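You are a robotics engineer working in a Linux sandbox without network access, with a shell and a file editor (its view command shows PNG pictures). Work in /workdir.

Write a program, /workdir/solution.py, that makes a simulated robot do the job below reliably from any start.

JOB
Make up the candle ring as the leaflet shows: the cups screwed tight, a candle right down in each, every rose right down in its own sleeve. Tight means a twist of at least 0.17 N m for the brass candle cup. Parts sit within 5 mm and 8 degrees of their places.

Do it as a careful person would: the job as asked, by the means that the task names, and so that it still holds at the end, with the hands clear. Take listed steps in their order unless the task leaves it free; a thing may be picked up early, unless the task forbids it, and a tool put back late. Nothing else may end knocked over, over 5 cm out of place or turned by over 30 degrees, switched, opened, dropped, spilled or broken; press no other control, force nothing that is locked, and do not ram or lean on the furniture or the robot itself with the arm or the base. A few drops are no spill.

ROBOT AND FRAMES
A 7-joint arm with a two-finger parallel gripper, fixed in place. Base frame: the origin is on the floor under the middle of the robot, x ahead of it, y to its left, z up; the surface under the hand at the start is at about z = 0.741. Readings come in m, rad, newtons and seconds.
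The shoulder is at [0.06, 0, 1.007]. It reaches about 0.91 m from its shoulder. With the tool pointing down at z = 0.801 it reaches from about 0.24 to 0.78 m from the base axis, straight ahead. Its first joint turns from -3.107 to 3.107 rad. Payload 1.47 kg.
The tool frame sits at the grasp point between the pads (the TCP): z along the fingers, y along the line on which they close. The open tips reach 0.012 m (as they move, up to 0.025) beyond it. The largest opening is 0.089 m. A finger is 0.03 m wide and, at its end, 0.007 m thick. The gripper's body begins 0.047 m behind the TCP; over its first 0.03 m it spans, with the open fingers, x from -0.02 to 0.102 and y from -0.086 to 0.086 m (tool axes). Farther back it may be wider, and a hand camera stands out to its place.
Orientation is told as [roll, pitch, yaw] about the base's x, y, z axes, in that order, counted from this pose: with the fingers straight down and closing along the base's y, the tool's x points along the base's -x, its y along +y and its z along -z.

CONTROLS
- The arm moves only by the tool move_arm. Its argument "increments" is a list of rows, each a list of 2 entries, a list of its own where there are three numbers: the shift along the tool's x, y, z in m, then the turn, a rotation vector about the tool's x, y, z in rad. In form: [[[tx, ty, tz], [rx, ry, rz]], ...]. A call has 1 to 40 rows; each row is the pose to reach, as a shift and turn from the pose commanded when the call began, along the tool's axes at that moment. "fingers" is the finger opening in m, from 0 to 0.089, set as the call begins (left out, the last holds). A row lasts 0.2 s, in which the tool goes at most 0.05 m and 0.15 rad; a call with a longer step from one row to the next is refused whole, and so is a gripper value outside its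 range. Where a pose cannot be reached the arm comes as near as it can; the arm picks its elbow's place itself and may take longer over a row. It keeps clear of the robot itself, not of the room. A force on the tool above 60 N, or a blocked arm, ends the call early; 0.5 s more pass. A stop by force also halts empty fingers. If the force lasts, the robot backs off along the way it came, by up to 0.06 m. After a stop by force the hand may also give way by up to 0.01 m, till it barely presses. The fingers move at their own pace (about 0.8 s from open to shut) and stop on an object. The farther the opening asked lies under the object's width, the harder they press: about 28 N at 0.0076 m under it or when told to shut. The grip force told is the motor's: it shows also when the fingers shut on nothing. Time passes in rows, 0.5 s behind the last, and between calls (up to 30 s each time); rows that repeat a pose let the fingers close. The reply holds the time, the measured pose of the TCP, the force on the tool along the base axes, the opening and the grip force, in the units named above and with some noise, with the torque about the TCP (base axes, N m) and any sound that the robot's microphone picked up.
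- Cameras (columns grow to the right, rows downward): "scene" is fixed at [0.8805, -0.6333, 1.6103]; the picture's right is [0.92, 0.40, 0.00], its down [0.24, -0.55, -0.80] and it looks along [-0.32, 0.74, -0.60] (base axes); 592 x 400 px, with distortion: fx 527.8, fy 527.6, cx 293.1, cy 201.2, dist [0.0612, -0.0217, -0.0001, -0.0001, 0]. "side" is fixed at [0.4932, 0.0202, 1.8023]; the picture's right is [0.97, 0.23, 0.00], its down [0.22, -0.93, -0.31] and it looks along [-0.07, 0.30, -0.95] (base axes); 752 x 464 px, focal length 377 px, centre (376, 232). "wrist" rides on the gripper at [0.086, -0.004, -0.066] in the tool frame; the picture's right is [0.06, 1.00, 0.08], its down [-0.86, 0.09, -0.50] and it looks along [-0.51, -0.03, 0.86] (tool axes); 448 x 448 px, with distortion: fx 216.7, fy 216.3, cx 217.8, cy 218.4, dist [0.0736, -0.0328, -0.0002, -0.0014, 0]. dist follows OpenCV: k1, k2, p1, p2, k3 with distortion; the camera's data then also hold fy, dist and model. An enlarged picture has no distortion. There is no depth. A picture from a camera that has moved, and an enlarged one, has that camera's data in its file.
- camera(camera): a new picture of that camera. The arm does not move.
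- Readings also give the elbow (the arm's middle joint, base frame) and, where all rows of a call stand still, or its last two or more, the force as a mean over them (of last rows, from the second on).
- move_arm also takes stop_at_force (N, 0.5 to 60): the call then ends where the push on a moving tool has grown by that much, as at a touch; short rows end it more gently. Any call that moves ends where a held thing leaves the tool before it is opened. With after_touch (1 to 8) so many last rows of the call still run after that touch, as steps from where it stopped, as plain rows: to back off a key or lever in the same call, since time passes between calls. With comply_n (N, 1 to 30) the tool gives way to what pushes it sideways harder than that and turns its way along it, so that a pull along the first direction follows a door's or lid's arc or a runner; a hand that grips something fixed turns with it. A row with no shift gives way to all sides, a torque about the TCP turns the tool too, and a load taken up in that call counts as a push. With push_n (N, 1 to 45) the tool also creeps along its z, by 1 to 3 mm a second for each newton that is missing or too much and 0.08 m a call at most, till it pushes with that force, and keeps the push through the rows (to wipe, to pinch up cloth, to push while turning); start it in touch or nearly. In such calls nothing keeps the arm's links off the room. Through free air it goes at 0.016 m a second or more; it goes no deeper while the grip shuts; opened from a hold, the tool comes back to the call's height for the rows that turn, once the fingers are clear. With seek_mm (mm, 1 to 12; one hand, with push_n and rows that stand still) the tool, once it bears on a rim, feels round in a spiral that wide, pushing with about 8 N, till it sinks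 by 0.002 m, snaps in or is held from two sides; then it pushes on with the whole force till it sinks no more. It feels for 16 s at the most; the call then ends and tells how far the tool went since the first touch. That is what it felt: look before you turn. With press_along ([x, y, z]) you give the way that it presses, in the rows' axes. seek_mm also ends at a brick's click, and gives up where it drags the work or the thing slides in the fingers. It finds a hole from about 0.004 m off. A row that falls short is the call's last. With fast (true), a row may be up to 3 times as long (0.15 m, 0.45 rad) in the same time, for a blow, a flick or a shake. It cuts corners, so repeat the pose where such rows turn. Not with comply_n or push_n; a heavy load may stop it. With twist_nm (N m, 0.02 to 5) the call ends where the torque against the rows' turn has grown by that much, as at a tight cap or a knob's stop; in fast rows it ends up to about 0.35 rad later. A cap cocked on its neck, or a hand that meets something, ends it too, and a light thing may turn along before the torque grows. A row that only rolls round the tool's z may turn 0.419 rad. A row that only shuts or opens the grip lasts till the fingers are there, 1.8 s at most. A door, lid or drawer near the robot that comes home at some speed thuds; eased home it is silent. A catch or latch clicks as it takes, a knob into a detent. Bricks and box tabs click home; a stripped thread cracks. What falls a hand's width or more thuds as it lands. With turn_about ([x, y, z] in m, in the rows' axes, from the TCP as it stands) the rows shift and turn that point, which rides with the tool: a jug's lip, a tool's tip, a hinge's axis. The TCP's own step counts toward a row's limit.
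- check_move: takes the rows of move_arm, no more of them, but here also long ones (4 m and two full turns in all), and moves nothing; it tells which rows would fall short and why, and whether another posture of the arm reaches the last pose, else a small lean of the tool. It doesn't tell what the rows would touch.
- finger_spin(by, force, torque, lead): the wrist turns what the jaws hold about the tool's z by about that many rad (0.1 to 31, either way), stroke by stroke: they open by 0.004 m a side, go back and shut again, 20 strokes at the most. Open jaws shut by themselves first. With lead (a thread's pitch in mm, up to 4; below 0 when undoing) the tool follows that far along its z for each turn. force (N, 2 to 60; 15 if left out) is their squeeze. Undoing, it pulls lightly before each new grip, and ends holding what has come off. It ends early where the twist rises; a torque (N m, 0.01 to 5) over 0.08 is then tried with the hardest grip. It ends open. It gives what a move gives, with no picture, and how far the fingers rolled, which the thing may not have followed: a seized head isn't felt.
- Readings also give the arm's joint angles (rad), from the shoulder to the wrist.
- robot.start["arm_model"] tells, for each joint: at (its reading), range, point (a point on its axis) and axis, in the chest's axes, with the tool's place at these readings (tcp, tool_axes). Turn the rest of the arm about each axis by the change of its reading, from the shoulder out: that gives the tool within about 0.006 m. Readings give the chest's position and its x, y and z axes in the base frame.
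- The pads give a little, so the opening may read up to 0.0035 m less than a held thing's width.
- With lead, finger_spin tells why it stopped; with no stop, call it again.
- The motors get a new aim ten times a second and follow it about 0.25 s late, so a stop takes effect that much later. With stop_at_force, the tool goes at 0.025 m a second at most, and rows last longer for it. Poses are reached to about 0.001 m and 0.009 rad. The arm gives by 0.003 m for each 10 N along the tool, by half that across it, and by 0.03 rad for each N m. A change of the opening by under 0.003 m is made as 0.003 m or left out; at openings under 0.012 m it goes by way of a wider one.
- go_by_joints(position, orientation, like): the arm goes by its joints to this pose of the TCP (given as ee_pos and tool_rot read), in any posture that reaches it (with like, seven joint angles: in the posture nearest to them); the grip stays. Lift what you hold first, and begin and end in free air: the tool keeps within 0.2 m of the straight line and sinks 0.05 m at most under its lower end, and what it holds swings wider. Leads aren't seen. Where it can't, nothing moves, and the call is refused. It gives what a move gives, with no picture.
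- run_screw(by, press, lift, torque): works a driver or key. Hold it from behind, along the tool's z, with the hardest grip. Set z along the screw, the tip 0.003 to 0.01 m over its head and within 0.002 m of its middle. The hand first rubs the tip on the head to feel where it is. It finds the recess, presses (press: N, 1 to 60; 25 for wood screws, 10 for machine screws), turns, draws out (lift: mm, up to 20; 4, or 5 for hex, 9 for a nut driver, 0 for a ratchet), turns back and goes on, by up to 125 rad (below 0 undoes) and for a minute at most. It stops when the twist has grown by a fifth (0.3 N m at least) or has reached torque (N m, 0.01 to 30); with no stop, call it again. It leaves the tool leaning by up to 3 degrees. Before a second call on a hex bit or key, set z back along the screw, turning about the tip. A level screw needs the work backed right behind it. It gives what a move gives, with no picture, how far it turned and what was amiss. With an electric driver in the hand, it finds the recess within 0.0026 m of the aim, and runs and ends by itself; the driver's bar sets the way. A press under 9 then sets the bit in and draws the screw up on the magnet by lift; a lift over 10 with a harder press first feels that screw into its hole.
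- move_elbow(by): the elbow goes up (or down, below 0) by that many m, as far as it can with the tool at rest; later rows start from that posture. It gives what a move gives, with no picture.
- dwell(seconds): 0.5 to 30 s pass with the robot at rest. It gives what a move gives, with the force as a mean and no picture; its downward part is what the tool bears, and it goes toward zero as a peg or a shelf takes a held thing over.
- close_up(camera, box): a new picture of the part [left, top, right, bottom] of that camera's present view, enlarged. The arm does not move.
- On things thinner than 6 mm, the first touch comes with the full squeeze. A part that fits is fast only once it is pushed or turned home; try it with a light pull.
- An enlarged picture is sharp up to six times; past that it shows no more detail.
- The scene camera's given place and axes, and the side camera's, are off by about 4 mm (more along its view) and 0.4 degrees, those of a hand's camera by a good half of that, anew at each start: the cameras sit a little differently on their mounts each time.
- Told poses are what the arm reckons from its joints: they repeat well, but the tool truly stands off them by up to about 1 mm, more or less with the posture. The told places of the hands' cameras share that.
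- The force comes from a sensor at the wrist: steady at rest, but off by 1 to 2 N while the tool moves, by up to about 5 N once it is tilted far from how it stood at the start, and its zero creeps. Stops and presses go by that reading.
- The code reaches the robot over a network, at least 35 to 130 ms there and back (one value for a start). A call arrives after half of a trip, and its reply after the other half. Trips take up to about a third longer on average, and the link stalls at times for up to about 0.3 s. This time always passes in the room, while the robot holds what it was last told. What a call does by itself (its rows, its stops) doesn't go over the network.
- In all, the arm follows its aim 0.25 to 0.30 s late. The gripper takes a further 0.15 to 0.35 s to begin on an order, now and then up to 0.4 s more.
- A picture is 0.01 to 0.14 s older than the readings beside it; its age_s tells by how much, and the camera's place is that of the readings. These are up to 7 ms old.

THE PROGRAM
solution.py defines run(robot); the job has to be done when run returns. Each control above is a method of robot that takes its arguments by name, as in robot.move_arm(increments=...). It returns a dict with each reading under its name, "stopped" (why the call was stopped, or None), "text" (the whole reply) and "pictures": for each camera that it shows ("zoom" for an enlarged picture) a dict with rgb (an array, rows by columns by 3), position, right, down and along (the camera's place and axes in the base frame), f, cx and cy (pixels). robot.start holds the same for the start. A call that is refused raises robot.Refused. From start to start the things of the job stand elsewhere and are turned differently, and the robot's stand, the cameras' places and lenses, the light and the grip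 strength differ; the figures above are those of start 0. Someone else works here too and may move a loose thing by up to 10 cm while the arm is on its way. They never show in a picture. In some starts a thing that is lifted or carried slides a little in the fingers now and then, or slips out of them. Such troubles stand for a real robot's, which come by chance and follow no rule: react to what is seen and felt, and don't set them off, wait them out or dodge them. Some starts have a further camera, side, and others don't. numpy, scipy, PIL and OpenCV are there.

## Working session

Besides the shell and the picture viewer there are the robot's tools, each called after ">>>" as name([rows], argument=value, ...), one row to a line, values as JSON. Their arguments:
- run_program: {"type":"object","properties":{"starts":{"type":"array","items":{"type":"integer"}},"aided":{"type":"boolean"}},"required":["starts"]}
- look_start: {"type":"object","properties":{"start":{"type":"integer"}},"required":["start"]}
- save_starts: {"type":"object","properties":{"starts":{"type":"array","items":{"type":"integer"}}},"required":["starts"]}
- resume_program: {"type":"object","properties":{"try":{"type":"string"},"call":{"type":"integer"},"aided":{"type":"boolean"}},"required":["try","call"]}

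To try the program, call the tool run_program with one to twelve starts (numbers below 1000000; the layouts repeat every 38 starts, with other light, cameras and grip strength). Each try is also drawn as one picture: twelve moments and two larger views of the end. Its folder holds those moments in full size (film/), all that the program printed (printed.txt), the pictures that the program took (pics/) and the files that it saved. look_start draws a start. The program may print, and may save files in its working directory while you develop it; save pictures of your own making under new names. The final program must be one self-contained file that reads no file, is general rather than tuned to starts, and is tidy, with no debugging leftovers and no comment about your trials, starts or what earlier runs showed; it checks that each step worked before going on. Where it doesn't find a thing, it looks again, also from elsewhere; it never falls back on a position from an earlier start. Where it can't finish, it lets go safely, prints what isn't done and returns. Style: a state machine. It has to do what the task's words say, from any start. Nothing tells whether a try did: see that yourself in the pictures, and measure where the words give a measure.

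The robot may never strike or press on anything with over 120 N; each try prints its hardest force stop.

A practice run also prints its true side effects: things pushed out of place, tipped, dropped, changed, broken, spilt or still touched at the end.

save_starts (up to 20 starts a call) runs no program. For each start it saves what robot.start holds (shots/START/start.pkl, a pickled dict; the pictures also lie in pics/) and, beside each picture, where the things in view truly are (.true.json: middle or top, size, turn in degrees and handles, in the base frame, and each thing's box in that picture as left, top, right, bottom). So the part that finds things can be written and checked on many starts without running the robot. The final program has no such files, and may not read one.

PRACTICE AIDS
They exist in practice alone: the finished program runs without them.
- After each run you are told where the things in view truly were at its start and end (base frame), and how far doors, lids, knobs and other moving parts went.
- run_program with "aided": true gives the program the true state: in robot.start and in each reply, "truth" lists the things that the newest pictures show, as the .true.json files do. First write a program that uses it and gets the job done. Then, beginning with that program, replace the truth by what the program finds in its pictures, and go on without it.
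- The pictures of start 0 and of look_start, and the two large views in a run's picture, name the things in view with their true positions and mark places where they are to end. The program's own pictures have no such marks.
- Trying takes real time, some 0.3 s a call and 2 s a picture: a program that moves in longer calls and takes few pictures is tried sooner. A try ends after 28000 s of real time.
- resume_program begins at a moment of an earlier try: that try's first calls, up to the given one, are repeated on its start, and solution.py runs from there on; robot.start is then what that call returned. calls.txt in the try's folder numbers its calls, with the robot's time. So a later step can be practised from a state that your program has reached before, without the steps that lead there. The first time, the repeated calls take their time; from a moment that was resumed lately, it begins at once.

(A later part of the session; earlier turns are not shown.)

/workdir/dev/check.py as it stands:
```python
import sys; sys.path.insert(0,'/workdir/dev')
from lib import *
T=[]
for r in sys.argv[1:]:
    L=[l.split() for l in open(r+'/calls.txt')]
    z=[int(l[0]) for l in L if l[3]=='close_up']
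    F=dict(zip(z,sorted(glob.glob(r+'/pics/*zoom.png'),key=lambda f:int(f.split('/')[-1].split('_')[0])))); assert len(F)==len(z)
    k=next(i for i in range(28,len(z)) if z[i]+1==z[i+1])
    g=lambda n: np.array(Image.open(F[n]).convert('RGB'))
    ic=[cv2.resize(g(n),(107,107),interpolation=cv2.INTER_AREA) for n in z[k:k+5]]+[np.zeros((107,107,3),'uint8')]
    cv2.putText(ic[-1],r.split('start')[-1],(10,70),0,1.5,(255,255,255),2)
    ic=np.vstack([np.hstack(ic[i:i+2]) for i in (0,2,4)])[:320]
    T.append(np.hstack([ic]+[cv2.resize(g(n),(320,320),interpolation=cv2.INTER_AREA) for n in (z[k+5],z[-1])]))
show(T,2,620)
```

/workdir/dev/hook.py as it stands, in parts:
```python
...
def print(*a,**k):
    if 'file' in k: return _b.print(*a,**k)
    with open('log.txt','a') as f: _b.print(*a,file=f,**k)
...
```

>>> resume_program(try="034_start27", call=206)

```text
start 27: the program ran to its end; ended at 364 s after 30 calls; force stops 0; side effects: ring cup is still touched; picture: runs/038_start27/film.png
truly, at the start (base frame, m): vine candle ring middle [0.412, -0.057, 0.794], turned -166.0 degrees; cream taper candle middle [0.485, -0.268, 0.829], turned -87.0 degrees; cream taper candle middle [0.496, -0.345, 0.829], turned 45.0 degrees; cream taper candle middle [0.508, -0.422, 0.829], turned -45.0 degrees; pink rose pick middle [0.306, 0.394, 0.774], turned -46.0 degrees; purple rose pick middle [0.281, 0.249, 0.774], turned -17.0 degrees; yellow rose pick middle [0.47, 0.404, 0.774], turned 91.0 degrees; yellow rose pick middle [0.563, 0.209, 0.774], turned 4.0 degrees; purple rose pick middle [0.241, 0.153, 0.774], turned -47.0 degrees; pink rose pick middle [0.495, 0.24, 0.774], turned 153.0 degrees; brass candle cup middle [0.384, -0.258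, 0.774], turned -79.0 degrees; brass candle cup middle [0.265, -0.277, 0.774], turned -78.0 degrees; brass candle cup middle [0.391, -0.406, 0.774], turned -127.0 degrees; rose pick block middle [0.391, 0.221, 0.769], turned -94.0 degrees; boxwood topiary middle [0.635, 0.323, 0.821], turned 25.0 degrees
truly, at the end (base frame, m): vine candle ring middle [0.412, -0.056, 0.794], turned -166.0 degrees; cream taper candle middle [0.485, -0.268, 0.829], turned -87.0 degrees; cream taper candle middle [0.496, -0.345, 0.829], turned 45.0 degrees; cream taper candle middle [0.508, -0.422, 0.829], turned -45.0 degrees; pink rose pick middle [0.306, 0.394, 0.774], turned -46.0 degrees; purple rose pick middle [0.281, 0.249, 0.774], turned -17.0 degrees; yellow rose pick middle [0.47, 0.404, 0.774], turned 91.0 degrees; yellow rose pick middle [0.563, 0.209, 0.774], turned 4.0 degrees; purple rose pick middle [0.241, 0.153, 0.774], turned -47.0 degrees; pink rose pick middle [0.495, 0.24, 0.774], turned 153.0 degrees; brass candle cup middle [0.384, -0.258, 0.774], turned -79.0 degrees; brass candle cup middle [0.308, -0.029, 0.838], turned 55.0 degrees; brass candle cup middle [0.391, -0.406, 0.774], turned -127.0 degrees; rose pick block middle [0.391, 0.221, 0.769], turned -94.0 degrees; candle block middle [0.496, -0.345, 0.77], turned -82.0 degrees; candle ring leaflet middle [0.702, 0.012, 0.885], turned -90.0 degrees
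time_s: 329.7
ee_pos: [0.307, -0.029, 0.866]
tool_rot: [-0.003, 0.0, 1.293]
ft_force: [0.1, -0.3, -0.2]
torque: [-0.02, -0.02, 0.0]
grip_width: 0.0291
grip_force: 28.4
joint angles: [-0.408, -0.709, 0.326, 2.925, 0.265, 0.913, 1.527]
elbow: [-0.0739, 0.076, 1.2621]
joints allow a turn about the tool's z of: [0.0, -5.76]
chest position: [0.0002, 0.0001, 1.0071]
chest axes: [[1.0, 0.0, 0.0], [0.0, 1.0, 0.0], [0.0, 0.0, 1.0]]
stops so far: 1
stopped in row 34: the arm was blocked (arm near the robot's body); the commanded pose is now the measured one
[0.0, 0.02, 0.02, 0.01, 0.02, 0.02, 0.01, 0.01, 0.02, 0.02, 0.01, 0.01, 0.02, 0.02, 0.01, 0.02, 0.0, 0.01, 0.02, 0.02, 0.0, 0.01, 0.01, 0.01, 0.0, 0.01, 0.02, 0.02, 0.01, 0.0] [0.3068, -0.0289, 0.866] [-0.4, 0.2, -0.4] [-0.02, -0.06, 0.0]
```

```bash
cd /workdir && cp old/final_033.py solution.py
```

```text
(no output)
```

```bash
cd /workdir && cat > solution.py <<'E'
K = "joints allow a turn about the tool's z of"
def run(robot):
    print(list(robot.start), robot.start.get(K), robot.start["joint angles"])
    def go(a, n, **k):
        r = robot.move_arm(increments=[[[0, 0, 0], [0, 0, a * (i + 1) / n]] for i in range(n)], **k)
        print(a, r.get(K), r["joint angles"][6], r["stopped"])
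    go(2.0, 14); go(2.0, 14); go(0.3, 3); go(0.3, 3); go(0.009, 1); go(0.009, 1); go(0, 1, fingers=0.05); go(-1, 5); go(0, 1, fingers=0.0)
E
```

```text
(no output)
```

>>> resume_program(try="034_start27", call=205)

```text
start 27: the program ran to its end; ended at 338 s after 9 calls; force stops 0; side effects: ring cup is still touched; picture: runs/039_start27/film.png
truly, at the start (base frame, m): vine candle ring middle [0.412, -0.057, 0.794], turned -166.0 degrees; cream taper candle middle [0.485, -0.268, 0.829], turned -87.0 degrees; cream taper candle middle [0.496, -0.345, 0.829], turned 45.0 degrees; cream taper candle middle [0.508, -0.422, 0.829], turned -45.0 degrees; pink rose pick middle [0.306, 0.394, 0.774], turned -46.0 degrees; purple rose pick middle [0.281, 0.249, 0.774], turned -17.0 degrees; yellow rose pick middle [0.47, 0.404, 0.774], turned 91.0 degrees; yellow rose pick middle [0.563, 0.209, 0.774], turned 4.0 degrees; purple rose pick middle [0.241, 0.153, 0.774], turned -47.0 degrees; pink rose pick middle [0.495, 0.24, 0.774], turned 153.0 degrees; brass candle cup middle [0.384, -0.258, 0.774], turned -79.0 degrees; brass candle cup middle [0.265, -0.277, 0.774], turned -78.0 degrees; brass candle cup middle [0.391, -0.406, 0.774], turned -127.0 degrees; rose pick block middle [0.391, 0.221, 0.769], turned -94.0 degrees; boxwood topiary middle [0.635, 0.323, 0.821], turned 25.0 degrees
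truly, at the end (base frame, m): vine candle ring middle [0.412, -0.056, 0.794], turned -166.0 degrees; cream taper candle middle [0.485, -0.268, 0.829], turned -87.0 degrees; cream taper candle middle [0.496, -0.345, 0.829], turned 45.0 degrees; cream taper candle middle [0.508, -0.422, 0.829], turned -45.0 degrees; pink rose pick middle [0.306, 0.394, 0.774], turned -46.0 degrees; purple rose pick middle [0.281, 0.249, 0.774], turned -17.0 degrees; yellow rose pick middle [0.47, 0.404, 0.774], turned 91.0 degrees; yellow rose pick middle [0.563, 0.209, 0.774], turned 4.0 degrees; purple rose pick middle [0.241, 0.153, 0.774], turned -47.0 degrees; pink rose pick middle [0.495, 0.24, 0.774], turned 153.0 degrees; brass candle cup middle [0.384, -0.258, 0.774], turned -79.0 degrees; brass candle cup middle [0.307, -0.029, 0.838], turned 62.0 degrees; brass candle cup middle [0.391, -0.406, 0.774], turned -127.0 degrees; rose pick block middle [0.391, 0.221, 0.769], turned -94.0 degrees; candle block middle [0.496, -0.345, 0.77], turned -82.0 degrees; candle ring leaflet middle [0.702, 0.012, 0.885], turned -90.0 degrees
['stopped', 'text', 'time_s', 'ee_pos', 'tool_rot', 'ft_force', 'mean force', 'torque', 'grip_width', 'grip_force', 'joint angles', 'elbow', "joints allow a turn about the tool's z of", 'chest position', 'chest axes', 'pictures', 'arm_model'] [4.189, -1.222] [0.443, -0.799, -0.606, 2.909, -0.51, 0.993, -2.351]
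2.0 [2.269, -3.142] -0.639 None
2.0 [0.175, -5.236] 1.094 None
0.3 [0.0, -5.585] 1.353 None
0.3 [0.0, -5.76] 1.672 None
0.009 [0.0, -5.76] 1.682 None
0.009 [0.0, -5.76] 1.689 None
0 [0.0, -5.76] 1.691 None
-1 [1.047, -4.887] 0.819 None
0 [1.047, -4.887] 0.82 None
```

```bash
cd /workdir && cp old/final_033.py solution.py
```

```text
(no output)
```

```bash
cd /workdir && cat src/20_arm.py && cat mk.sh && cat dev/ed.py
```

```text
# ---------------------------------------------------------------- the arm

def finger_reach(opening):
    """How far the finger tips stand out beyond the TCP; the fingers swing on links."""
    return np.sqrt(0.055 ** 2 - (opening / 2 - 0.009) ** 2) - 0.030


def hand_balls(opening, lens):
    """The hand as rows of x, y, z and radius in the tool frame."""
    tip, half = finger_reach(opening), opening / 2
    back = tip - np.arange(6) * 0.008
    balls = []
    for side in (-1, 1):
        faces = side * (half + np.array([0.0, 0.008]))
        balls += itertools.product(np.linspace(-0.016, 0.016, 5), faces, back, [0.0])
        balls += itertools.product((-0.008, 0.008), [side * (half + 0.0145)], back[1:], [0.0])
        balls += [(0.0, side * (half + 0.011 + 0.03 * k), tip - 0.047 - 0.027 * k, 0.012)
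                  for k in np.linspace(0, 1, 4)]
    for z, radius in ((-0.068, 0.029), (-0.095, 0.033), (-0.125, 0.038)):
        balls += [(0.003, y, z, radius) for y in (-0.03, -0.01, 0.01, 0.03)]
    balls += [(-0.043, 0.0, -0.1, 0.028), (0.06, 0.0, -0.105, 0.016)]
    balls += [(*(lens + [0.005, 0.0, -0.016]), 0.023)]
    balls += [(0.0, 0.0, z, 0.048) for z in (-0.16, -0.195, -0.23, -0.265)]
    return np.array(balls)


def hand_blocks(opening):
    """The corners of convex blocks that cover what the hand camera sees of the hand."""
    tip, half = finger_reach(opening) + 0.003, opening / 2
    blocks = [list(itertools.product((-0.02, 0.031), (-0.06, 0.06), (-0.044, -0.07)))]
    for side in (-1, 1):
        inner, outer = side * (half - 0.002), side * (half + 0.017)
        blocks.append(list(itertools.product((-0.018, 0.018), (inner, outer), (tip, tip - 0.055))))
        corners = ((inner, tip - 0.04), (outer, tip - 0.04), (side * (half + 0.058), tip - 0.068),
                   (side * (half + 0.05), -0.08), (side * 0.012, -0.08))
        blocks.append([(x, y, z) for x in (-0.017, 0.017) for y, z in corners])
    return [np.array(block) for block in blocks]


class Chain:
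    """The arm's kinematics, for many postures at once."""

    def __init__(self, start):
        model, chest = start["arm_model"], np.array(start["chest position"])
        self.zero = np.array(model["at"])
        self.low, self.high = np.array(model["range"]).T + [[0.1], [-0.1]]
        self.low[3] = 0.55
        self.points = np.array(model["point"]) + chest
        self.axes = unit(model["axis"])
        self.tcp = np.array(model["tcp"]) + chest
        self.tool = Rotation.from_matrix(np.array(model["tool_axes"]).T).as_matrix()
        self.shoulder = self.points[0]
        self.roll_sense = np.sign(self.axes[6] @ self.tool[:, 2])

    def forward(self, joints):
        """The TCP, the tool's axes, and a point and direction of each joint's axis."""
        joints = np.atleast_2d(joints)
        frame, shift = np.tile(np.eye(3), (len(joints), 1, 1)), np.zeros((len(joints), 3))
        points, axes = [], []
        for angle, zero, point, axis in zip(joints.T, self.zero, self.points, self.axes):
            points.append(frame @ point + shift)
            axes.append(frame @ axis)
            frame = frame @ turn(np.outer(angle - zero, axis))
            shift = points[-1] - frame @ point
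        return frame @ self.tcp + shift, frame @ self.tool, np.stack(points, 1), np.stack(axes, 1)

    def solve(self, places, tools, seed=None):
        """Elbow-up postures for these poses, and which of the poses they reach."""
        places, tools = np.atleast_2d(places), np.reshape(tools, (-1, 3, 3))
        joints = np.tile([0.0, 0.0, 0.0, 1.8, 0.0, 1.3, 0.0], (len(places), 1))
        if seed is None:
            joints[:, 0] = bearing(places - self.shoulder)
            joints[:, 6] = wrap(joints[:, 0] - bearing(tools[:, :, 1]) - np.pi / 2)
        else:
            joints[:] = seed
        for count in range(30):
            place, tool, points, axes = self.forward(joints)
            miss = np.hstack([places - place, 0.3 * turn_vector(tools @ tool.swapaxes(1, 2))])
            effect = np.concatenate([np.cross(axes, place[:, None] - points), 0.3 * axes], 2)
            jacobian = effect.swapaxes(1, 2)
            ease = -joints * [0, 0, 0.5, 0, 0.15, 0, 0] * (count < 22)
            rest = miss[..., None] - jacobian @ ease[..., None]
            step = ease + (effect @ np.linalg.solve(jacobian @ effect + 1e-4 * np.eye(6), rest))[..., 0]
            step /= np.maximum(1.0, np.abs(step).max(1, keepdims=True) / 0.4)
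            joints = np.clip(joints + step, self.low - 0.2, self.high + 0.2)
        inside = np.all((joints > self.low) & (joints < self.high), 1)
        return joints, inside & (norm(miss) < 0.001)


class Arm:
    """Moves, grips and takes pictures; keeps the latest readings."""

    def __init__(self, robot, room):
        self.robot, self.room = robot, room
        self.chain, self.camera = Chain(robot.start), robot.start["pictures"]["wrist"]
        self.load, self.last_held = None, np.array(robot.start["ee_pos"])
        self.fix = np.zeros(6)
        self.mounts = []
        self.note(robot.start)
        self.picture()

    def note(self, reply):
        self.place = np.array(reply["ee_pos"])
        self.tool = Rotation.from_euler("xyz", reply["tool_rot"]).as_matrix() @ TOOL_DOWN
        self.joints = np.array(reply["joint angles"])
        self.opening = reply["grip_width"]
        self.force = np.array(reply.get("mean force", reply["ft_force"]))
        self.torque = np.array(reply["torque"])

    def call(self, control, **arguments):
        """Runs a control and tells why it stopped early, if it did."""
        try:
            reply = getattr(self.robot, control)(**arguments)
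        except self.robot.Refused as refusal:
            raise Refusal(f"{control} was refused: {refusal}") from refusal
        self.note(reply)
        if self.load is not None:
            self.last_held = self.place
            if self.opening < 0.5 * self.load.width:
                part, self.load = self.load.part, None
                raise Trouble(f"the {part.name} slipped out of the fingers")
        return reply["stopped"]

    # -- pictures

    @property
    def lens(self):
        """The hand camera's place and axes in the tool frame."""
        places, axes = zip(*self.mounts)
        axes = Rotation.from_matrix(np.mean(axes, 0)).as_matrix()
        return np.mean(places, 0) + axes @ self.fix[:3], axes @ turn(self.fix[3:])

    def picture(self, target=None, radius=None):
        """A picture of the hand camera: all it sees, or enlarged to a ball about a target."""
        lens, size = self.camera, len(self.camera["rgb"])
        middle, half = np.full(2, size / 2), size / 2
        if target is not None:
            place, axes = self.lens
            local = ((target - self.place) @ self.tool - place) @ axes
            flat = local[:2] / max(local[2], 0.02)
            bulge = lens["dist"][0] * (flat @ flat) if "dist" in lens else 0.0
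            half = np.clip(lens["f"] * radius * norm(local) / max(local[2], 0.02) ** 2, size / 12, half)
            middle = np.array([lens["cx"], lens["cy"]]) + lens["f"] * flat * (1 + bulge)
            middle = np.clip(middle, half, size - half)
        box = np.round(np.concatenate([middle - half, middle + half])).astype(int).tolist()
        view = View(self.robot.close_up(camera="wrist", box=box)["pictures"]["zoom"], self.fix)
        self.mounts.append(((view.told_eye - self.place) @ self.tool, self.tool.T @ view.told_axes))
        self.tool = view.axes @ self.lens[1].T
        for block in hand_blocks(self.opening):
            view.mask(self.place + block @ self.tool.T)
        return view

    # -- straight moves

    def line(self, place, tool=None, step=0.03, **options):
        """Goes straight to a pose, by this step for each row."""
        shift = (place - self.place) @ self.tool
        twist = np.zeros(3) if tool is None else turn_vector(self.tool.T @ tool)
        count = int(np.clip(np.ceil(max(norm(shift) / step, norm(twist) / 0.12)), 1, 40))
        rows = [[(shift * k).tolist(), (twist * k).tolist()] for k in np.arange(1, count + 1) / count]
        return self.call("move_arm", increments=rows, **options)

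    def feel(self, place, tool=None, force=4.0, step=0.005):
        """Goes slowly to a pose and tells whether a touch ended the move."""
        return bool(self.line(place, tool, step, stop_at_force=force))

    def settle(self, place):
        """Takes up the last millimetre sideways, over which the joints stick and jump."""
        for _ in range(4):
            if norm((place - self.place)[:2]) > 0.0005:
                self.line(self.place + (place - self.place) * [0.7, 0.7, 0.0])

    def withdraw(self):
        """Rises until the hand and what it holds are clear of everything."""
        for _ in range(4):
            if self.leeway(self.joints)[0] < 0.025:
                self.feel(self.place + 0.03 * UP, force=8, step=0.01)

    def stay(self, rows=1, **options):
        return self.call("move_arm", increments=[[[0, 0, 0], [0, 0, 0]]] * rows, **options)

    def fingers(self, opening):
        opening = float(np.clip(opening, 0.0, WIDE_OPEN))
        if abs(opening - self.opening) > 0.002:
            self.stay(fingers=opening)

    def press(self, force, rows=6, **options):
        """Presses straight down."""
        return self.stay(rows, push_n=force, press_along=(-UP @ self.tool).tolist(), **options)

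    def roll(self, angle, step=0.14, **options):
        """Turns clockwise about the fingers' axis, and stands still for a moment."""
        count = int(np.clip(np.ceil(abs(angle) / step), 1, 38))
        angles = np.sign(angle) * np.minimum(np.r_[1:count + 1, count, count] * step, abs(angle))
        return self.call("move_arm", increments=[[[0, 0, 0], [0, 0, a]] for a in angles.tolist()], **options)

    def twist(self, count):
        """The mean of so many readings of the torque about the upright."""
        return np.mean([(self.stay(2), self.torque[2])[1] for _ in range(count)])

    def free_roll(self, sense, opening, ignore):
        """How far the hand can roll one way or the other before something is in its way."""
        sense *= self.chain.roll_sense
        postures = self.joints + np.outer(sense * np.arange(53) * 0.1, np.eye(7)[6])
        gaps = self.gaps(postures, opening, ignore)[0]
        free = (gaps > min(0.006, gaps[0] - 0.001)) & (sense * postures[:, 6] < 2.8)
        return 0.1 * np.sum(np.cumprod(free[1:]))

    # -- planned moves

    def balls(self, joints, opening):
        """The hand and the arm in these postures: middles, and their radii."""
        place, tool, points, _ = self.chain.forward(joints)
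        hand = hand_balls(opening, self.lens[0])
        share = np.linspace(0, 1, 6)[:, None]
        forearm = points[:, 3:4] * share + points[:, 5:6] * (1 - share)
        middles = np.concatenate([place[:, None] + hand[:, :3] @ tool.swapaxes(1, 2), forearm], 1)
        return middles, np.concatenate([hand[:, 3], np.full(6, 0.055)])

    def gaps(self, joints, opening, ignore=()):
        """How near the arm comes to things, and to the floor, in each posture."""
        middles, radii = self.balls(joints, opening)
        return ((self.room.distance(middles, ignore) - radii).min(1),
                (middles[..., 2] - radii).min(1) - self.room.floor)

    def leeway(self, joints):
        """The least gap between the room and the arm, with what it holds, in each posture."""
        gaps = list(self.gaps(joints, self.opening))
        if self.load is not None:
            place, tool = self.chain.forward(joints)[:2]
            points = place[:, None] + self.load.hull() @ tool.swapaxes(1, 2)
            gaps += [self.room.distance(points).min(1), points[..., 2].min(1) - self.room.floor]
        return np.min(gaps, 0)

    def raised(self, joints, level):
        """A like posture with the TCP at least at this level, drawn in or out if need be."""
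        place, tool = (value[0] for value in self.chain.forward(joints)[:2])
        if place[2] > level - 0.01:
            return joints
        outward = heading(bearing(place - self.chain.shoulder))
        places = at_height(place, level) + np.outer([0, -0.02, -0.05, 0.05, -0.1, 0.1, -0.2], outward)
        postures, reached = self.chain.solve(places, np.tile(tool, (len(places), 1, 1)), joints)
        reached &= self.leeway(postures) > 0.005
        return postures[np.argmax(reached)] if reached.any() else joints

    def route(self, goal):
        """The lowest way by the joints to a posture that keeps off everything known."""
        ends = np.array([self.joints, goal])
        places, end_gaps = self.chain.forward(ends)[0], self.leeway(ends)
        best, best_lack = None, np.inf
        for rise in (0.0, 0.03, 0.06, 0.1, 0.14, 0.19, 0.25, 0.32):
            level = places[:, 2].min() + rise
            stops = [self.joints, self.raised(self.joints, level), self.raised(goal, level), goal]
            path = np.vstack([np.linspace(a, b, 2 + int(np.abs((b - a) * LEVERS).sum() / 0.015))
                              for a, b in zip(stops, stops[1:])])
            away = np.abs((path[:, None] - ends) * LEVERS).sum(2)
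            wanted = np.minimum(0.022, (end_gaps - 0.003 + 0.06 * away).min(1))
            lack = (wanted - self.leeway(path)).max()
            if lack < best_lack - 0.001:
                best, best_lack = stops, lack
            if lack <= 0:
                break
        if best_lack > 0.012 or end_gaps[1] < 0:
            return None
        return [stop for a, b in zip(best, best[1:]) if b is not a for stop in self.legs(a, b)]

    def legs(self, start, end):
        """Stops that cut a swing of the joints into legs straight enough for the robot to keep to."""
        places = self.chain.forward(np.linspace(start, end, 11))[0]
        bulge = norm(places - np.linspace(places[0], places[-1], 11)).max()
        return [*np.linspace(start, end, 2 + int(np.sqrt(bulge / 0.04)))[1:-1], end]

    def travel(self, place, tool):
        """Goes through free air to a pose, and tells whether there was a way."""
        (goal,), (reached,) = self.chain.solve(place, tool)
        stops = self.route(goal) if reached else None
        for stop in stops or ():
            spot, axes = (place, tool) if stop is goal else (v[0] for v in self.chain.forward(stop)[:2])
            angles = Rotation.from_matrix(axes @ TOOL_DOWN).as_euler("xyz")
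            try:
                stopped = self.call("go_by_joints", position=spot.tolist(),
                                    orientation=angles.tolist(), like=stop.tolist())
            except Refusal:
                return False
            if stopped or norm(self.place - spot) > 0.01:
                raise Trouble("the arm was held up on its way")
        return stops is not None

    def effort(self, postures):
        return np.abs((postures - self.joints) * LEVERS).sum(-1)

    def go_to_best(self, places, tools, costs=0.0, gap=0.025):
        """Goes to the handiest of several poses and tells which one that is, or None."""
        postures, reached = self.chain.solve(places, tools)
        costs = costs + self.effort(postures)
        usable = np.flatnonzero(reached & (self.leeway(postures) > gap))
        for index in sorted(usable, key=lambda k: costs[k])[:4]:
            if self.travel(places[index], tools[index]):
                return index
        return None

    def aim(self, eyes, tools, costs=0.0):
        """Brings the hand camera to the handiest of several places."""
        return self.go_to_best(np.array(eyes) - np.array(tools) @ self.lens[0], tools, costs)
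#!/bin/bash
# mk.sh [state pickle]  : dev build;  mk.sh final : clean build
cd /workdir; rm -f dev/resume.txt
if [ "$1" = final ]; then cat src/*.py | grep -v '#D$' > solution.py; else cat src/*.py dev/spy.py dev/hook.py > solution.py; [ -n "$1" ] && realpath $1 > dev/resume.txt; fi
python -c "import ast;ast.parse(open('/workdir/solution.py').read())"
def sub(f,a,b):
    f='/workdir/src/'+[x for x in __import__('os').listdir('/workdir/src') if x.startswith(str(f))][0]
    s=open(f).read(); assert s.count(a)==1,(f,s.count(a),a[:60]); open(f,'w').write(s.replace(a,b))
def cut(f,a,z,b):
    """replace from a up to (not including) z"""
    f='/workdir/src/'+[x for x in __import__('os').listdir('/workdir/src') if x.startswith(str(f))][0]
    s=open(f).read(); assert s.count(a)==1,(f,s.count(a),a[:60]); i=s.index(a); k=s.index(z,i+1) if z else len(s); open(f,'w').write(s[:i]+b+s[k:])
```

```bash
cd /workdir && cat src/90_job.py
```

```text
# ---------------------------------------------------------------- the job

class Step:
    """One part of a name that belongs at one seat of the ring."""

    def __init__(self, name, angle):
        self.name, self.angle = name, angle
        self.part, self.tight = None, False

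    @property
    def done(self):
        return self.part is not None and (self.tight or self.name != "cup")

    def __str__(self):
        return f"the {self.name} at {self.angle / DEG:.0f} degrees from the bow"


class Job:
    """The state machine. Each state does one thing, checks it and returns the next state."""

    TIGHT = 0.17  # N m, as the task asks
    TIGHTEN_TO = 0.29
    PATIENCE = 8  # setbacks in a row; three times as many in all

    def __init__(self, robot):
        self.room = Room(robot.start["ee_pos"][2] - 0.12)
        self.arm = Arm(robot, self.room)
        self.scout, self.planner = Scout(self.arm), Planner(self.arm)
        self.steps, self.step = [], None
        self.stances, self.stance, self.parking = [], None, None
        self.setbacks = self.all_setbacks = self.offers = 0
        self.idle_twist, self.reviewed = 0.0, False

    @property
    def ring(self):
        return self.room.ring

    @property
    def held(self):
        return self.arm.load.held(self.arm.place, self.arm.tool)

    @property
    def mouth(self):
        """Where the held part's foot meets its seat."""
        return self.ring.seat(self.step.angle, self.held.MOUTH)

    @property
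    def entry(self):
        """How far the held part should slide into its seat."""
        return self.held.ENTRY * self.ring.tall

    @property
    def sunk(self):
        """How far the held part is into its seat."""
        return self.mouth[2] - self.held.foot[2]

    @property
    def spent(self):
        return self.setbacks >= self.PATIENCE or self.all_setbacks >= 3 * self.PATIENCE

    def run(self):
        state = self.find_ring
        while state is not None:
            state = self.enter(state)

    def enter(self, state):
        try:
            return state()
        except (Trouble, *SENSELESS) as trouble:
            print(f"{state.__name__}: {trouble}")
            self.setbacks += 1
            self.all_setbacks += 1
            if state == self.give_up:
                return self.finish
            return self.recover if self.setbacks < self.PATIENCE + 4 else self.give_up

    # -- states: looking and planning

    def find_ring(self):
        self.scout.search_ring()
        self.scout.measure_ring()
        return self.survey

    def survey(self):
        self.scout.survey()
        return self.find_parts if self.steps else self.read_leaflet

    def read_leaflet(self):
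        order, roses = self.scout.read_leaflet()
        for name in order:
            angles = Ring.SLEEVES[np.array(roses) == name] if name in roses else Ring.STUDS
            self.steps += [Step(name, angle) for angle in angles]
        print("   steps", order, roses)  #D
        return self.find_parts

    def find_parts(self):
        """Finds the loose parts. One that has dropped into a right seat stays there."""
        self.scout.find_parts([step.name for step in self.steps if step.part is None])
        for step, part in itertools.product(self.steps, self.room.parts):
            if step.part is None and part.name == step.name and norm(part.foot - self.seated(part, step).foot) < 0.005:
                step.part, part.seated = part, True
        return self.choose

    def choose(self):
        """Takes up the leaflet's next step, and picks the part and the grip for it."""
        self.step = next((step for step in self.steps if not step.done), None)
        self.stance = self.parking = None
        if self.step is None:
            return self.review
        if self.spent:
            return self.give_up
        if self.step.part is not None:
            return self.reach_cup
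        loose = [part for part in self.room.parts if part.name == self.step.name and not part.seated]
        if not loose:
            raise Trouble(f"no loose {self.step.name} was found")
        loose = [part for part in loose if self.ring.distance(part.centre) < 0.025 < part.bottom - self.ring.table] or loose
        plans = [self.planner.for_both(self.planner.holds(part), part, self.seated(part)) for part in loose]
        if any(plans):
            self.stances = min(filter(None, plans), key=lambda stances: stances[0].cost)
            return self.pick
        for self.stances, self.parking in filter(None, map(self.planner.detour, loose)):
            self.setbacks += 1
            return self.pick
        for self.stances in filter(None, map(self.planner.shoves, loose)):
            self.setbacks += 1
            return self.nudge
        self.room.forget(*loose)
        raise Trouble(f"no {self.step.name} can be gripped as it lies")

    def review(self):
        """Looks the finished ring over; a part that is not in its seat is done again."""
        ring = self.ring
        self.arm.withdraw()
        self.arm.fingers(WIDE_OPEN)
        views = self.scout.close_views(ring.centre + 0.04 * UP, 1.5 * ring.radius, 0.36)
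        for step in self.steps:
            part = step.part
            if step.name != "cup" and not any(part.shows_in(view) for view in views):
                print("   review doubts", step)  #D
                seen = self.scout.inspect([copy.copy(part)])
                if seen is None or norm(seen.centre - part.centre) > 0.008:
                    self.room.forget(part)
                    step.part = None
        if not all(step.done for step in self.steps):
            raise Trouble("not every part is seen in its seat")
        self.reviewed = True
        return self.finish

    # -- states: moving a part

    def pick(self):
        arm = self.arm
        hold = self.hover(self.stances).hold
        part, arm.last_held = hold.part, hold.part.centre
        try:
            if not part.shows_in(arm.picture(part.centre, 0.06)):
                raise Trouble(f"the {part.name} is no longer where it was")
            self.descend()
            self.grip(hold)
        finally:
            self.room.forget(part)
        hold.note(part, arm.place, arm.tool)
        hold.centre[1] = 0.0
        arm.load, part.gripped, self.offers = hold, True, 0
        self.room.spots.append(part.centre)
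        if arm.feel(arm.place + HOVER * UP, force=12):
            raise Trouble(f"the {part.name} does not come up freely")
        return self.carry if self.parking is None else self.lay_down

    def carry(self):
        self.offers += 1
        self.hover(self.planner.stances([self.arm.load], self.seated(self.held)))
        return self.line_up

    def line_up(self):
        """Sights the seat from two places, and brings the part's foot just over it."""
        arm, seat, radius = self.arm, self.ring.seat(self.step.angle), 0.09 * self.ring.wide
        self.look_at_hold()
        self.set_foot(self.mouth + 0.045 * UP)
        place, tool = arm.place, arm.tool
        shifts = np.array([(0.045, 0.01), (-0.045, 0.01), (0.03, 0.04), (-0.03, 0.04), (0.0, 0.02)])
        arm.go_to_best(place + shifts @ [tool[:, 1], UP], [tool] * len(shifts), -50 * np.abs(shifts[:, 0]), 0.005)
        views = [arm.picture(seat, radius)]
        arm.line(place, step=0.015)
        if not self.scout.follow_ring(views + [arm.picture(seat, radius)], self.step.angle):
            raise Trouble("the ring is no longer where it was")
        self.set_foot(self.mouth + 0.015 * UP)
        return self.insert

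    def insert(self):
        """Lowers the foot into the seat. If it lands on the rim, the height of the touch tells
        how far it was misjudged along the line of sight."""
        sight = self.look_at_hold()
        if not self.dip(sight):
            self.rejudge(np.clip(self.sunk * sight[2] / (sight[2] ** 2 + 0.06), -0.007, 0.007) * sight)
            if not self.dip(sight):
                before = self.held.foot  #D
                self.arm.press(4, seek_mm=5)
                print("   seek", ((self.held.foot - before) * 1000).round(1), "sight", sight.round(2), "sunk", round(self.sunk * 1000, 1))  #D
                self.sink(sight)
        return self.press_home

    def press_home(self):
        name, entry = self.step.name, self.entry
        for force in (10, 20):
            if entry / 2 < self.sunk < entry - 0.003:
                self.arm.press(force, comply_n=2)
                print("   pressed", force, round(self.sunk * 1000, 1))  #D
        if abs(self.sunk - entry) > 0.0025 + entry / 7:
            raise Trouble(f"the {name} went {self.sunk * 1000:.0f} mm down, not {entry * 1000:.0f} mm")
        return self.let_go

    def let_go(self):
        """Leaves the part in its seat and sees that it stays there."""
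        part = self.seated(self.held)
        self.room.move_ring((self.held.foot - part.foot) * [0.5, 0.5, 0.0])
        part = self.seated(part)
        part.seated, part.gripped = True, False
        self.release()
        self.room.parts.append(part)
        if not part.shows_in(self.look_at_ring()):
            self.room.forget(part)
            raise Trouble(f"the {part.name} did not stay in its seat")
        self.step.part, self.setbacks = part, 0
        return self.choose

    def nudge(self):
        """Pushes a part that no grip can get at into the open."""
        arm, stance = self.arm, self.hover(self.stances)
        part = stance.hold.part
        self.room.forget(part)
        self.planner.shunned.append(stance)
        self.descend()
        goal = at_height(part.centre, arm.place[2])
        arm.feel(goal + 0.015 * unit(goal - arm.place), force=6, step=0.003)
        arm.line(arm.place + HOVER * UP, step=0.01)
        return self.survey

    def put_aside(self):
        """Finds a place on the table for a part that cannot be seated as it is held."""
        for self.parking in self.planner.parkings(self.held):
            if self.planner.stances([self.arm.load], self.parking):
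                return self.lay_down
        raise Trouble(f"there is no place to put the {self.held.name} down")

    def lay_down(self):
        arm = self.arm
        stance = self.hover(self.planner.stances([arm.load], self.parking))
        arm.feel(stance.place + 0.012 * UP, stance.tool, force=3)
        if not arm.feel(stance.place - 0.04 * UP, force=3, step=0.0015):
            raise Trouble(f"the {self.held.name} did not meet the table")
        self.release()
        arm.withdraw()
        return self.survey

    # -- states: screwing a cup

    def reach_cup(self):
        """Sets the open fingers squarely about a cup that sits on its pin."""
        cup = self.step.part
        holds = [hold for hold in self.planner.holds(cup) if hold.slant == 0]
        stance = self.hover(self.planner.stances(holds, cup))
        before = cup.centre
        if not cup.shows_in(self.look_at_ring()):
            self.room.forget(cup)
            self.step.part = None
            raise Trouble("the cup is no longer on its pin")
        thread = (cup.MOUTH - cup.ENTRY - cup.REST) * cup.tall
        self.stance = stance._replace(place=stance.place + cup.centre - before + thread * UP)
        self.descend()
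        self.idle_twist = self.arm.twist(4)
        return self.screw

    def screw(self):
        """Turns the cup down its thread, stroke by stroke, until the twist rises."""
        arm, turned = self.arm, 0.0
        while turned < 45:
            self.wind_back()
            arc = arm.free_roll(1, self.stance.opening, [self.step.part])
            if arm.roll(arc, push_n=3, twist_nm=0.1):
                print("   turned", round(turned, 1), "+ of", round(arc, 1))  #D
                return self.tighten
            turned += max(arc, 0.5)
        raise Trouble("the cup does not get tight")

    def tighten(self):
        """Turns on in small steps until two readings in a row show the twist wanted."""
        arm, twists = self.arm, [0.0]
        while len(twists) < 160 and min(twists[-2:]) < self.TIGHTEN_TO:
            if arm.free_roll(1, arm.opening, [self.step.part]) == 0:
                self.wind_back()
            arm.roll(0.009 * (twists[-1] < self.TIGHTEN_TO))
            twists.append(arm.torque[2] - self.idle_twist)
        print("   twists", *np.int32(np.round(np.array(twists[1:]) * 100)), "idle", self.idle_twist)  #D
        reached = np.minimum(twists[1:], twists[:-1]).max()
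        if reached < 1.25 * self.TIGHT:
            raise Trouble("the cup does not get tight")
        print(f"A cup is tight at {reached:.2f} N m.")
        self.step.tight, self.setbacks = True, 0
        self.room.move_ring((arm.place - self.step.part.centre) * [1, 1, 0])
        self.release()
        self.look_at_ring()
        return self.choose

    # -- states: setbacks and the end

    def recover(self):
        """Gets the hand clear, then tries another way or takes a fresh look."""
        arm = self.arm
        if self.stance is not None:
            self.planner.shunned.append(self.stance)
            if arm.load is None:
                arm.fingers(self.stance.opening)
            self.stance = None
        arm.withdraw()
        if arm.load is not None:
            return self.put_aside if self.spent or self.offers >= 2 or self.parking is not None else self.carry
        if self.spent:
            return self.give_up
        return self.survey if self.steps else self.find_ring

    def give_up(self):
        """Sets down whatever is still held, and lifts the hand clear."""
        arm = self.arm
        if arm.load is not None:
            arm.load = None
            arm.feel(at_height(arm.place, self.room.floor), force=3)
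            arm.fingers(arm.opening + 0.012)
        arm.feel(arm.place + 2 * HOVER * UP, force=8, step=0.01)
        return self.finish

    def finish(self):
        left = [str(step) for step in self.steps if not step.done] + ["the last check" if self.steps else "the whole job"]
        print("The candle ring is made up." if self.reviewed else "Not done: " + "; ".join(left))
        return None

    # -- helpers

    def seated(self, part, step=None):
        """The part as it would stand right down in a step's seat."""
        return part.posed(self.ring.seat((step or self.step).angle, part.REST + part.CENTRE), UP)

    def hover(self, stances):
        """Goes to just above the first of these stances that the arm can get to."""
        arm, unlike = self.arm, []
        for stance in stances:
            if len(unlike) < 6 and all(norm(turn_vector(stance.tool @ other.tool.T)) > 0.2 for other in unlike):
                unlike.append(stance)
        for height, self.stance in itertools.product((HOVER, 2 * HOVER), unlike):
            if arm.load is None:
                arm.fingers(self.stance.opening)
            if arm.travel(self.stance.place + height * UP, self.stance.tool):
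                if height > HOVER and arm.feel(self.stance.place + HOVER * UP):
                    break
                return self.stance
        self.planner.shunned += unlike
        raise Trouble("the hand finds no way there")

    def descend(self):
        arm, stance = self.arm, self.stance
        if arm.feel(stance.place, stance.tool) and norm(arm.place - stance.place) > 0.003:
            raise Trouble(f"the hand met something on its way down to the {stance.hold.part.name}")
        arm.settle(stance.place)

    def grip(self, hold):
        self.arm.fingers(0.0)
        if abs(self.arm.opening - hold.width) > 0.001 + 0.2 * hold.width:
            raise Trouble(f"the fingers did not shut on the {hold.part.name}")

    def release(self):
        arm = self.arm
        arm.load = None
        arm.fingers(max(self.stance.opening, arm.opening + 0.008))
        arm.line(arm.place + HOVER * UP, step=0.01)

    def wind_back(self):
        """Takes a new grip on the cup with the wrist turned back as far as it is free to."""
        arm, stance = self.arm, self.stance
        arm.fingers(stance.opening)
        arm.line(at_height(arm.place, stance.place[2]), attitude(bearing(arm.tool[:, 0])))
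        arm.roll(-arm.free_roll(-1, stance.opening, [self.step.part]), 0.4)
        self.grip(stance.hold)

    def look_at_hold(self):
        """Sees how the part sits in the fingers, and tells the line of sight to its foot.

        That it has slid is only believed once it shows against a second background.
        """
        arm, shifts = self.arm, [np.zeros(3)]
        for _ in range(4):
            view = arm.picture(self.held.at(0.025), 0.05)
            part = self.held
            share = part.measure_in_hand(view, arm.tool)
            if norm(part.foot - self.held.foot) > 0.002 or share < 0.8:  #D
                print("   hold", round(share, 2), ((part.foot - self.held.foot) @ arm.tool * 1000).round(1), (part.axis @ arm.tool).round(2), arm.opening)  #D
            if share > part.PLAIN:
                shift = part.foot - self.held.foot
                if norm(shifts - shift).min() < 0.002:
                    arm.load.note(part, arm.place, arm.tool)
                    return unit(part.foot - view.eye)
                shifts.append(shift)
            arm.line(arm.place + 0.012 * UP)
        raise Trouble(f"the {part.name} is not seen as it should sit in the fingers")

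    def look_at_ring(self):
        view = self.arm.picture(self.ring.seat(self.step.angle, 0.085), 0.09 * self.ring.wide)
        self.scout.follow_ring([view], self.step.angle)
        return view

    def set_foot(self, point):
        """Holds the part upright with its foot at this point."""
        arm = self.arm
        tool = swing(self.held.axis, UP) @ arm.tool
        if arm.feel(point - arm.load.held(np.zeros(3), tool).foot, tool, force=6):
            raise Trouble(f"the {self.held.name} met something on its way to the seat")

    def rejudge(self, shift):
        """Takes the held part to be this far from where it was thought to be."""
        self.arm.load.centre += shift @ self.arm.tool

    def lower_to(self, depth):
        return self.arm.feel(self.arm.place + (self.sunk - depth) * UP, force=3, step=0.0015)

    def yields_to_push(self):
        before = self.sunk
        self.arm.press(4)
        return self.sunk > before + 0.001

    def look_at_stem(self, sight):
        """Makes sure that a stem, which is part way down, is in its sleeve and not beside it."""
        side = self.held.beside(self.arm.picture(self.mouth, 0.025), self.mouth)
        if side:
            self.arm.line(self.arm.place + 0.03 * UP, step=0.01)
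            self.rejudge(side * 0.008 * sight / norm(sight[:2]))
            raise Trouble(f"the {self.held.name} passed beside its sleeve")

    def dip(self, sight):
        """Lowers the foot onto the seat, pushes lightly, and tells whether it went in."""
        arm = self.arm
        if self.sunk > -0.006:
            arm.line(arm.place + (self.sunk + 0.006) * UP)
        self.set_foot(self.mouth + 0.006 * UP)
        arm.settle(arm.place + self.mouth - self.held.foot)
        if self.lower_to(self.entry / 3) and not self.yields_to_push():
            print("   dip sunk %.1f -> %.1f of %.1f" % (self.sunk * 1000, self.sunk * 1000, self.entry * 1000), "off", ((self.held.foot - self.mouth)[:2] * 1000).round(1))  #D
            return False
        self.sink(sight)
        return self.sunk > self.entry / 2

    def sink(self, sight):
        """Lowers a foot that is past the rim as far as it goes under a light push."""
        arm, entry = self.arm, self.entry
        if self.sunk > entry / 3 + 0.001:
            arm.line(arm.place + (self.sunk - entry / 3) * UP)
        if isinstance(self.held, Rose) and self.sunk > entry / 4:
            self.look_at_stem(sight)
        for _ in range(3):
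            if not self.lower_to(entry + 0.008):
                raise Trouble(f"the {self.held.name} did not meet its seat")
            first = self.sunk  #D
            if not self.yields_to_push() or self.sunk > entry - 0.001:
                break
        print("   dip sunk %.1f -> %.1f of %.1f" % (first * 1000, self.sunk * 1000, entry * 1000), "off", ((self.held.foot - self.mouth)[:2] * 1000).round(1))  #D


def run(robot):
    Job(robot).run()
```

```bash
cd /workdir && ls runs | tail -40; grep -rh -o "left the tool[^\"]\{0,80\}" runs/*/calls.txt | sort | uniq -c | head; grep -rh "blocked" runs/03*/calls.txt | head -5 | cut -c1-400; for d in $(ls -d runs/* | tail -4); do echo == $d; head -c 2500 $d/printed.txt; done
```

```text
031_start42
031_start43
031_start44
031_start46
031_start48
031_start49
031_start50
032_start20
032_start21
032_start22
032_start23
032_start24
032_start25
033_start39
033_start45
033_start47
033_start51
033_start52
033_start53
033_start54
033_start55
033_start56
033_start62
034_start26
034_start27
034_start28
034_start29
034_start30
034_start31
034_start32
034_start33
034_start34
034_start35
034_start36
034_start37
035_start34
036_start34
037_start34
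038_start27
039_start27
== runs/036_start34
time_s: 1081.1
ee_pos: [0.3885, 0.2861, 0.8937]
tool_rot: [0.007, -0.532, -2.067]
ft_force: [1.3, -4.1, -0.2]
torque: [0.43, 0.09, -0.17]
grip_width: 0.0212
grip_force: 1.6
joint angles: [0.759, 0.379, 0.045, 1.751, -0.159, 1.529, -0.222]
elbow: [0.172, 0.1101, 1.2599]
chest position: [0.0002, -0.0004, 1.007]
chest axes: [[1.0, -0.0002, -0.0002], [0.0002, 1.0, 0.0003], [0.0002, -0.0003, 1.0]]
stopped: the held thing left the tool; the commanded pose is now the measured one
time_s: 1082.8
ee_pos: [0.3848, 0.2895, 0.8931]
tool_rot: [-0.003, -0.532, -2.061]
ft_force: [-0.9, -1.9, -1.1]
mean force: [-0.82, -1.89, -1.11]
torque: [0.17, -0.08, -0.01]
grip_width: 0.0
grip_force: 21.5
joint angles: [0.761, 0.379, 0.051, 1.752, -0.15, 1.529, -0.222]
elbow: [0.172, 0.1101, 1.2599]
chest position: [0.0, -0.0001, 1.007]
chest axes: [[1.0, 0.0, 0.0], [0.0, 1.0, 0.0], [0.0, 0.0, 1.0]]
heard: thud
== runs/037_start34
time_s: 1079.6
ee_pos: [0.3212, 0.3276, 0.8867]
tool_rot: [0.005, -0.538, -2.358]
ft_force: [-0.7, -1.9, -1.3]
torque: [0.19, -0.03, -0.06]
grip_width: 0.04
grip_force: 27.5
joint angles: [0.826, 0.358, 0.054, 1.801, 0.026, 1.518, 0.089]
elbow: [0.161, 0.1141, 1.2629]
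joints allow a turn about the tool's z of: [3.142, -3.316]
chest position: [0.0, -0.0001, 1.007]
chest axes: [[1.0, 0.0, 0.0], [0.0, 1.0, 0.0], [0.0, 0.0, 1.0]]
time_s: 1081.4
ee_pos: [0.3212, 0.3276, 0.8864]
tool_rot: [0.005, -0.538, -2.358]
ft_force: [-0.7, -1.9, -1.4]
mean force: [-0.71, -1.97, -1.29]
torque: [0.18, -0.03, -0.06]
grip_width: 0.04
grip_force: 27.6
joint angles: [0.826, 0.36, 0.054, 1.801, 0.026, 1.518, 0.089]
elbow: [0.161, 0.1141, 1.2629]
chest position: [0.0, -0.0001, 1.007]
chest axes: [[1.0, 0.0, 0.0], [0.0, 1.0, 0.0], [0.0, 0.0, 1.0]]
== runs/038_start27
time_s: 329.7
ee_pos: [0.307, -0.029, 0.866]
tool_rot: [-0.003, 0.0, 1.293]
ft_force: [0.1, -0.3, -0.2]
torque: [-0.02, -0.02, 0.0]
grip_width: 0.0291
grip_force: 28.4
joint angles: [-0.408, -0.709, 0.326, 2.925, 0.265, 0.913, 1.527]
elbow: [-0.0739, 0.076, 1.2621]
joints allow a turn about the tool's z of: [0.0, -5.76]
chest position: [0.0002, 0.0001, 1.0071]
chest axes: [[1.0, 0.0, 0.0], [0.0, 1.0, 0.0], [0.0, 0.0, 1.0]]
stops so far: 1
stopped in row 34: the arm was blocked (arm near the robot's body); the commanded pose is now the measured one
[0.0, 0.02, 0.02, 0.01, 0.02, 0.02, 0.01, 0.01, 0.02, 0.02, 0.01, 0.01, 0.02, 0.02, 0.01, 0.02, 0.0, 0.01, 0.02, 0.02, 0.0, 0.01, 0.01, 0.01, 0.0, 0.01, 0.02, 0.02, 0.01, 0.0] [0.3068, -0.0289, 0.866] [-0.4, 0.2, -0.4] [-0.02, -0.06, 0.0]
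== runs/039_start27
['stopped', 'text', 'time_s', 'ee_pos', 'tool_rot', 'ft_force', 'mean force', 'torque', 'grip_width', 'grip_force', 'joint angles', 'elbow', "joints allow a turn about the tool's z of", 'chest position', 'chest axes', 'pictures', 'arm_model'] [4.189, -1.222] [0.443, -0.799, -0.606, 2.909, -0.51, 0.993, -2.351]
2.0 [2.269, -3.142] -0.639 None
2.0 [0.175, -5.236] 1.094 None
0.3 [0.0, -5.585] 1.353 None
0.3 [0.0, -5.76] 1.672 None
0.009 [0.0, -5.76] 1.682 None
0.009 [0.0, -5.76] 1.689 None
0 [0.0, -5.76] 1.691 None
-1 [1.047, -4.887] 0.819 None
0 [1.047, -4.887] 0.82 None
```

```bash
cd /workdir && python dev/check.py runs/034_start* 2>&1 | tail -15; python -c "
from PIL import Image; print(Image.open('v/m.png').size)"
```

```text
(1240, 1392)
```

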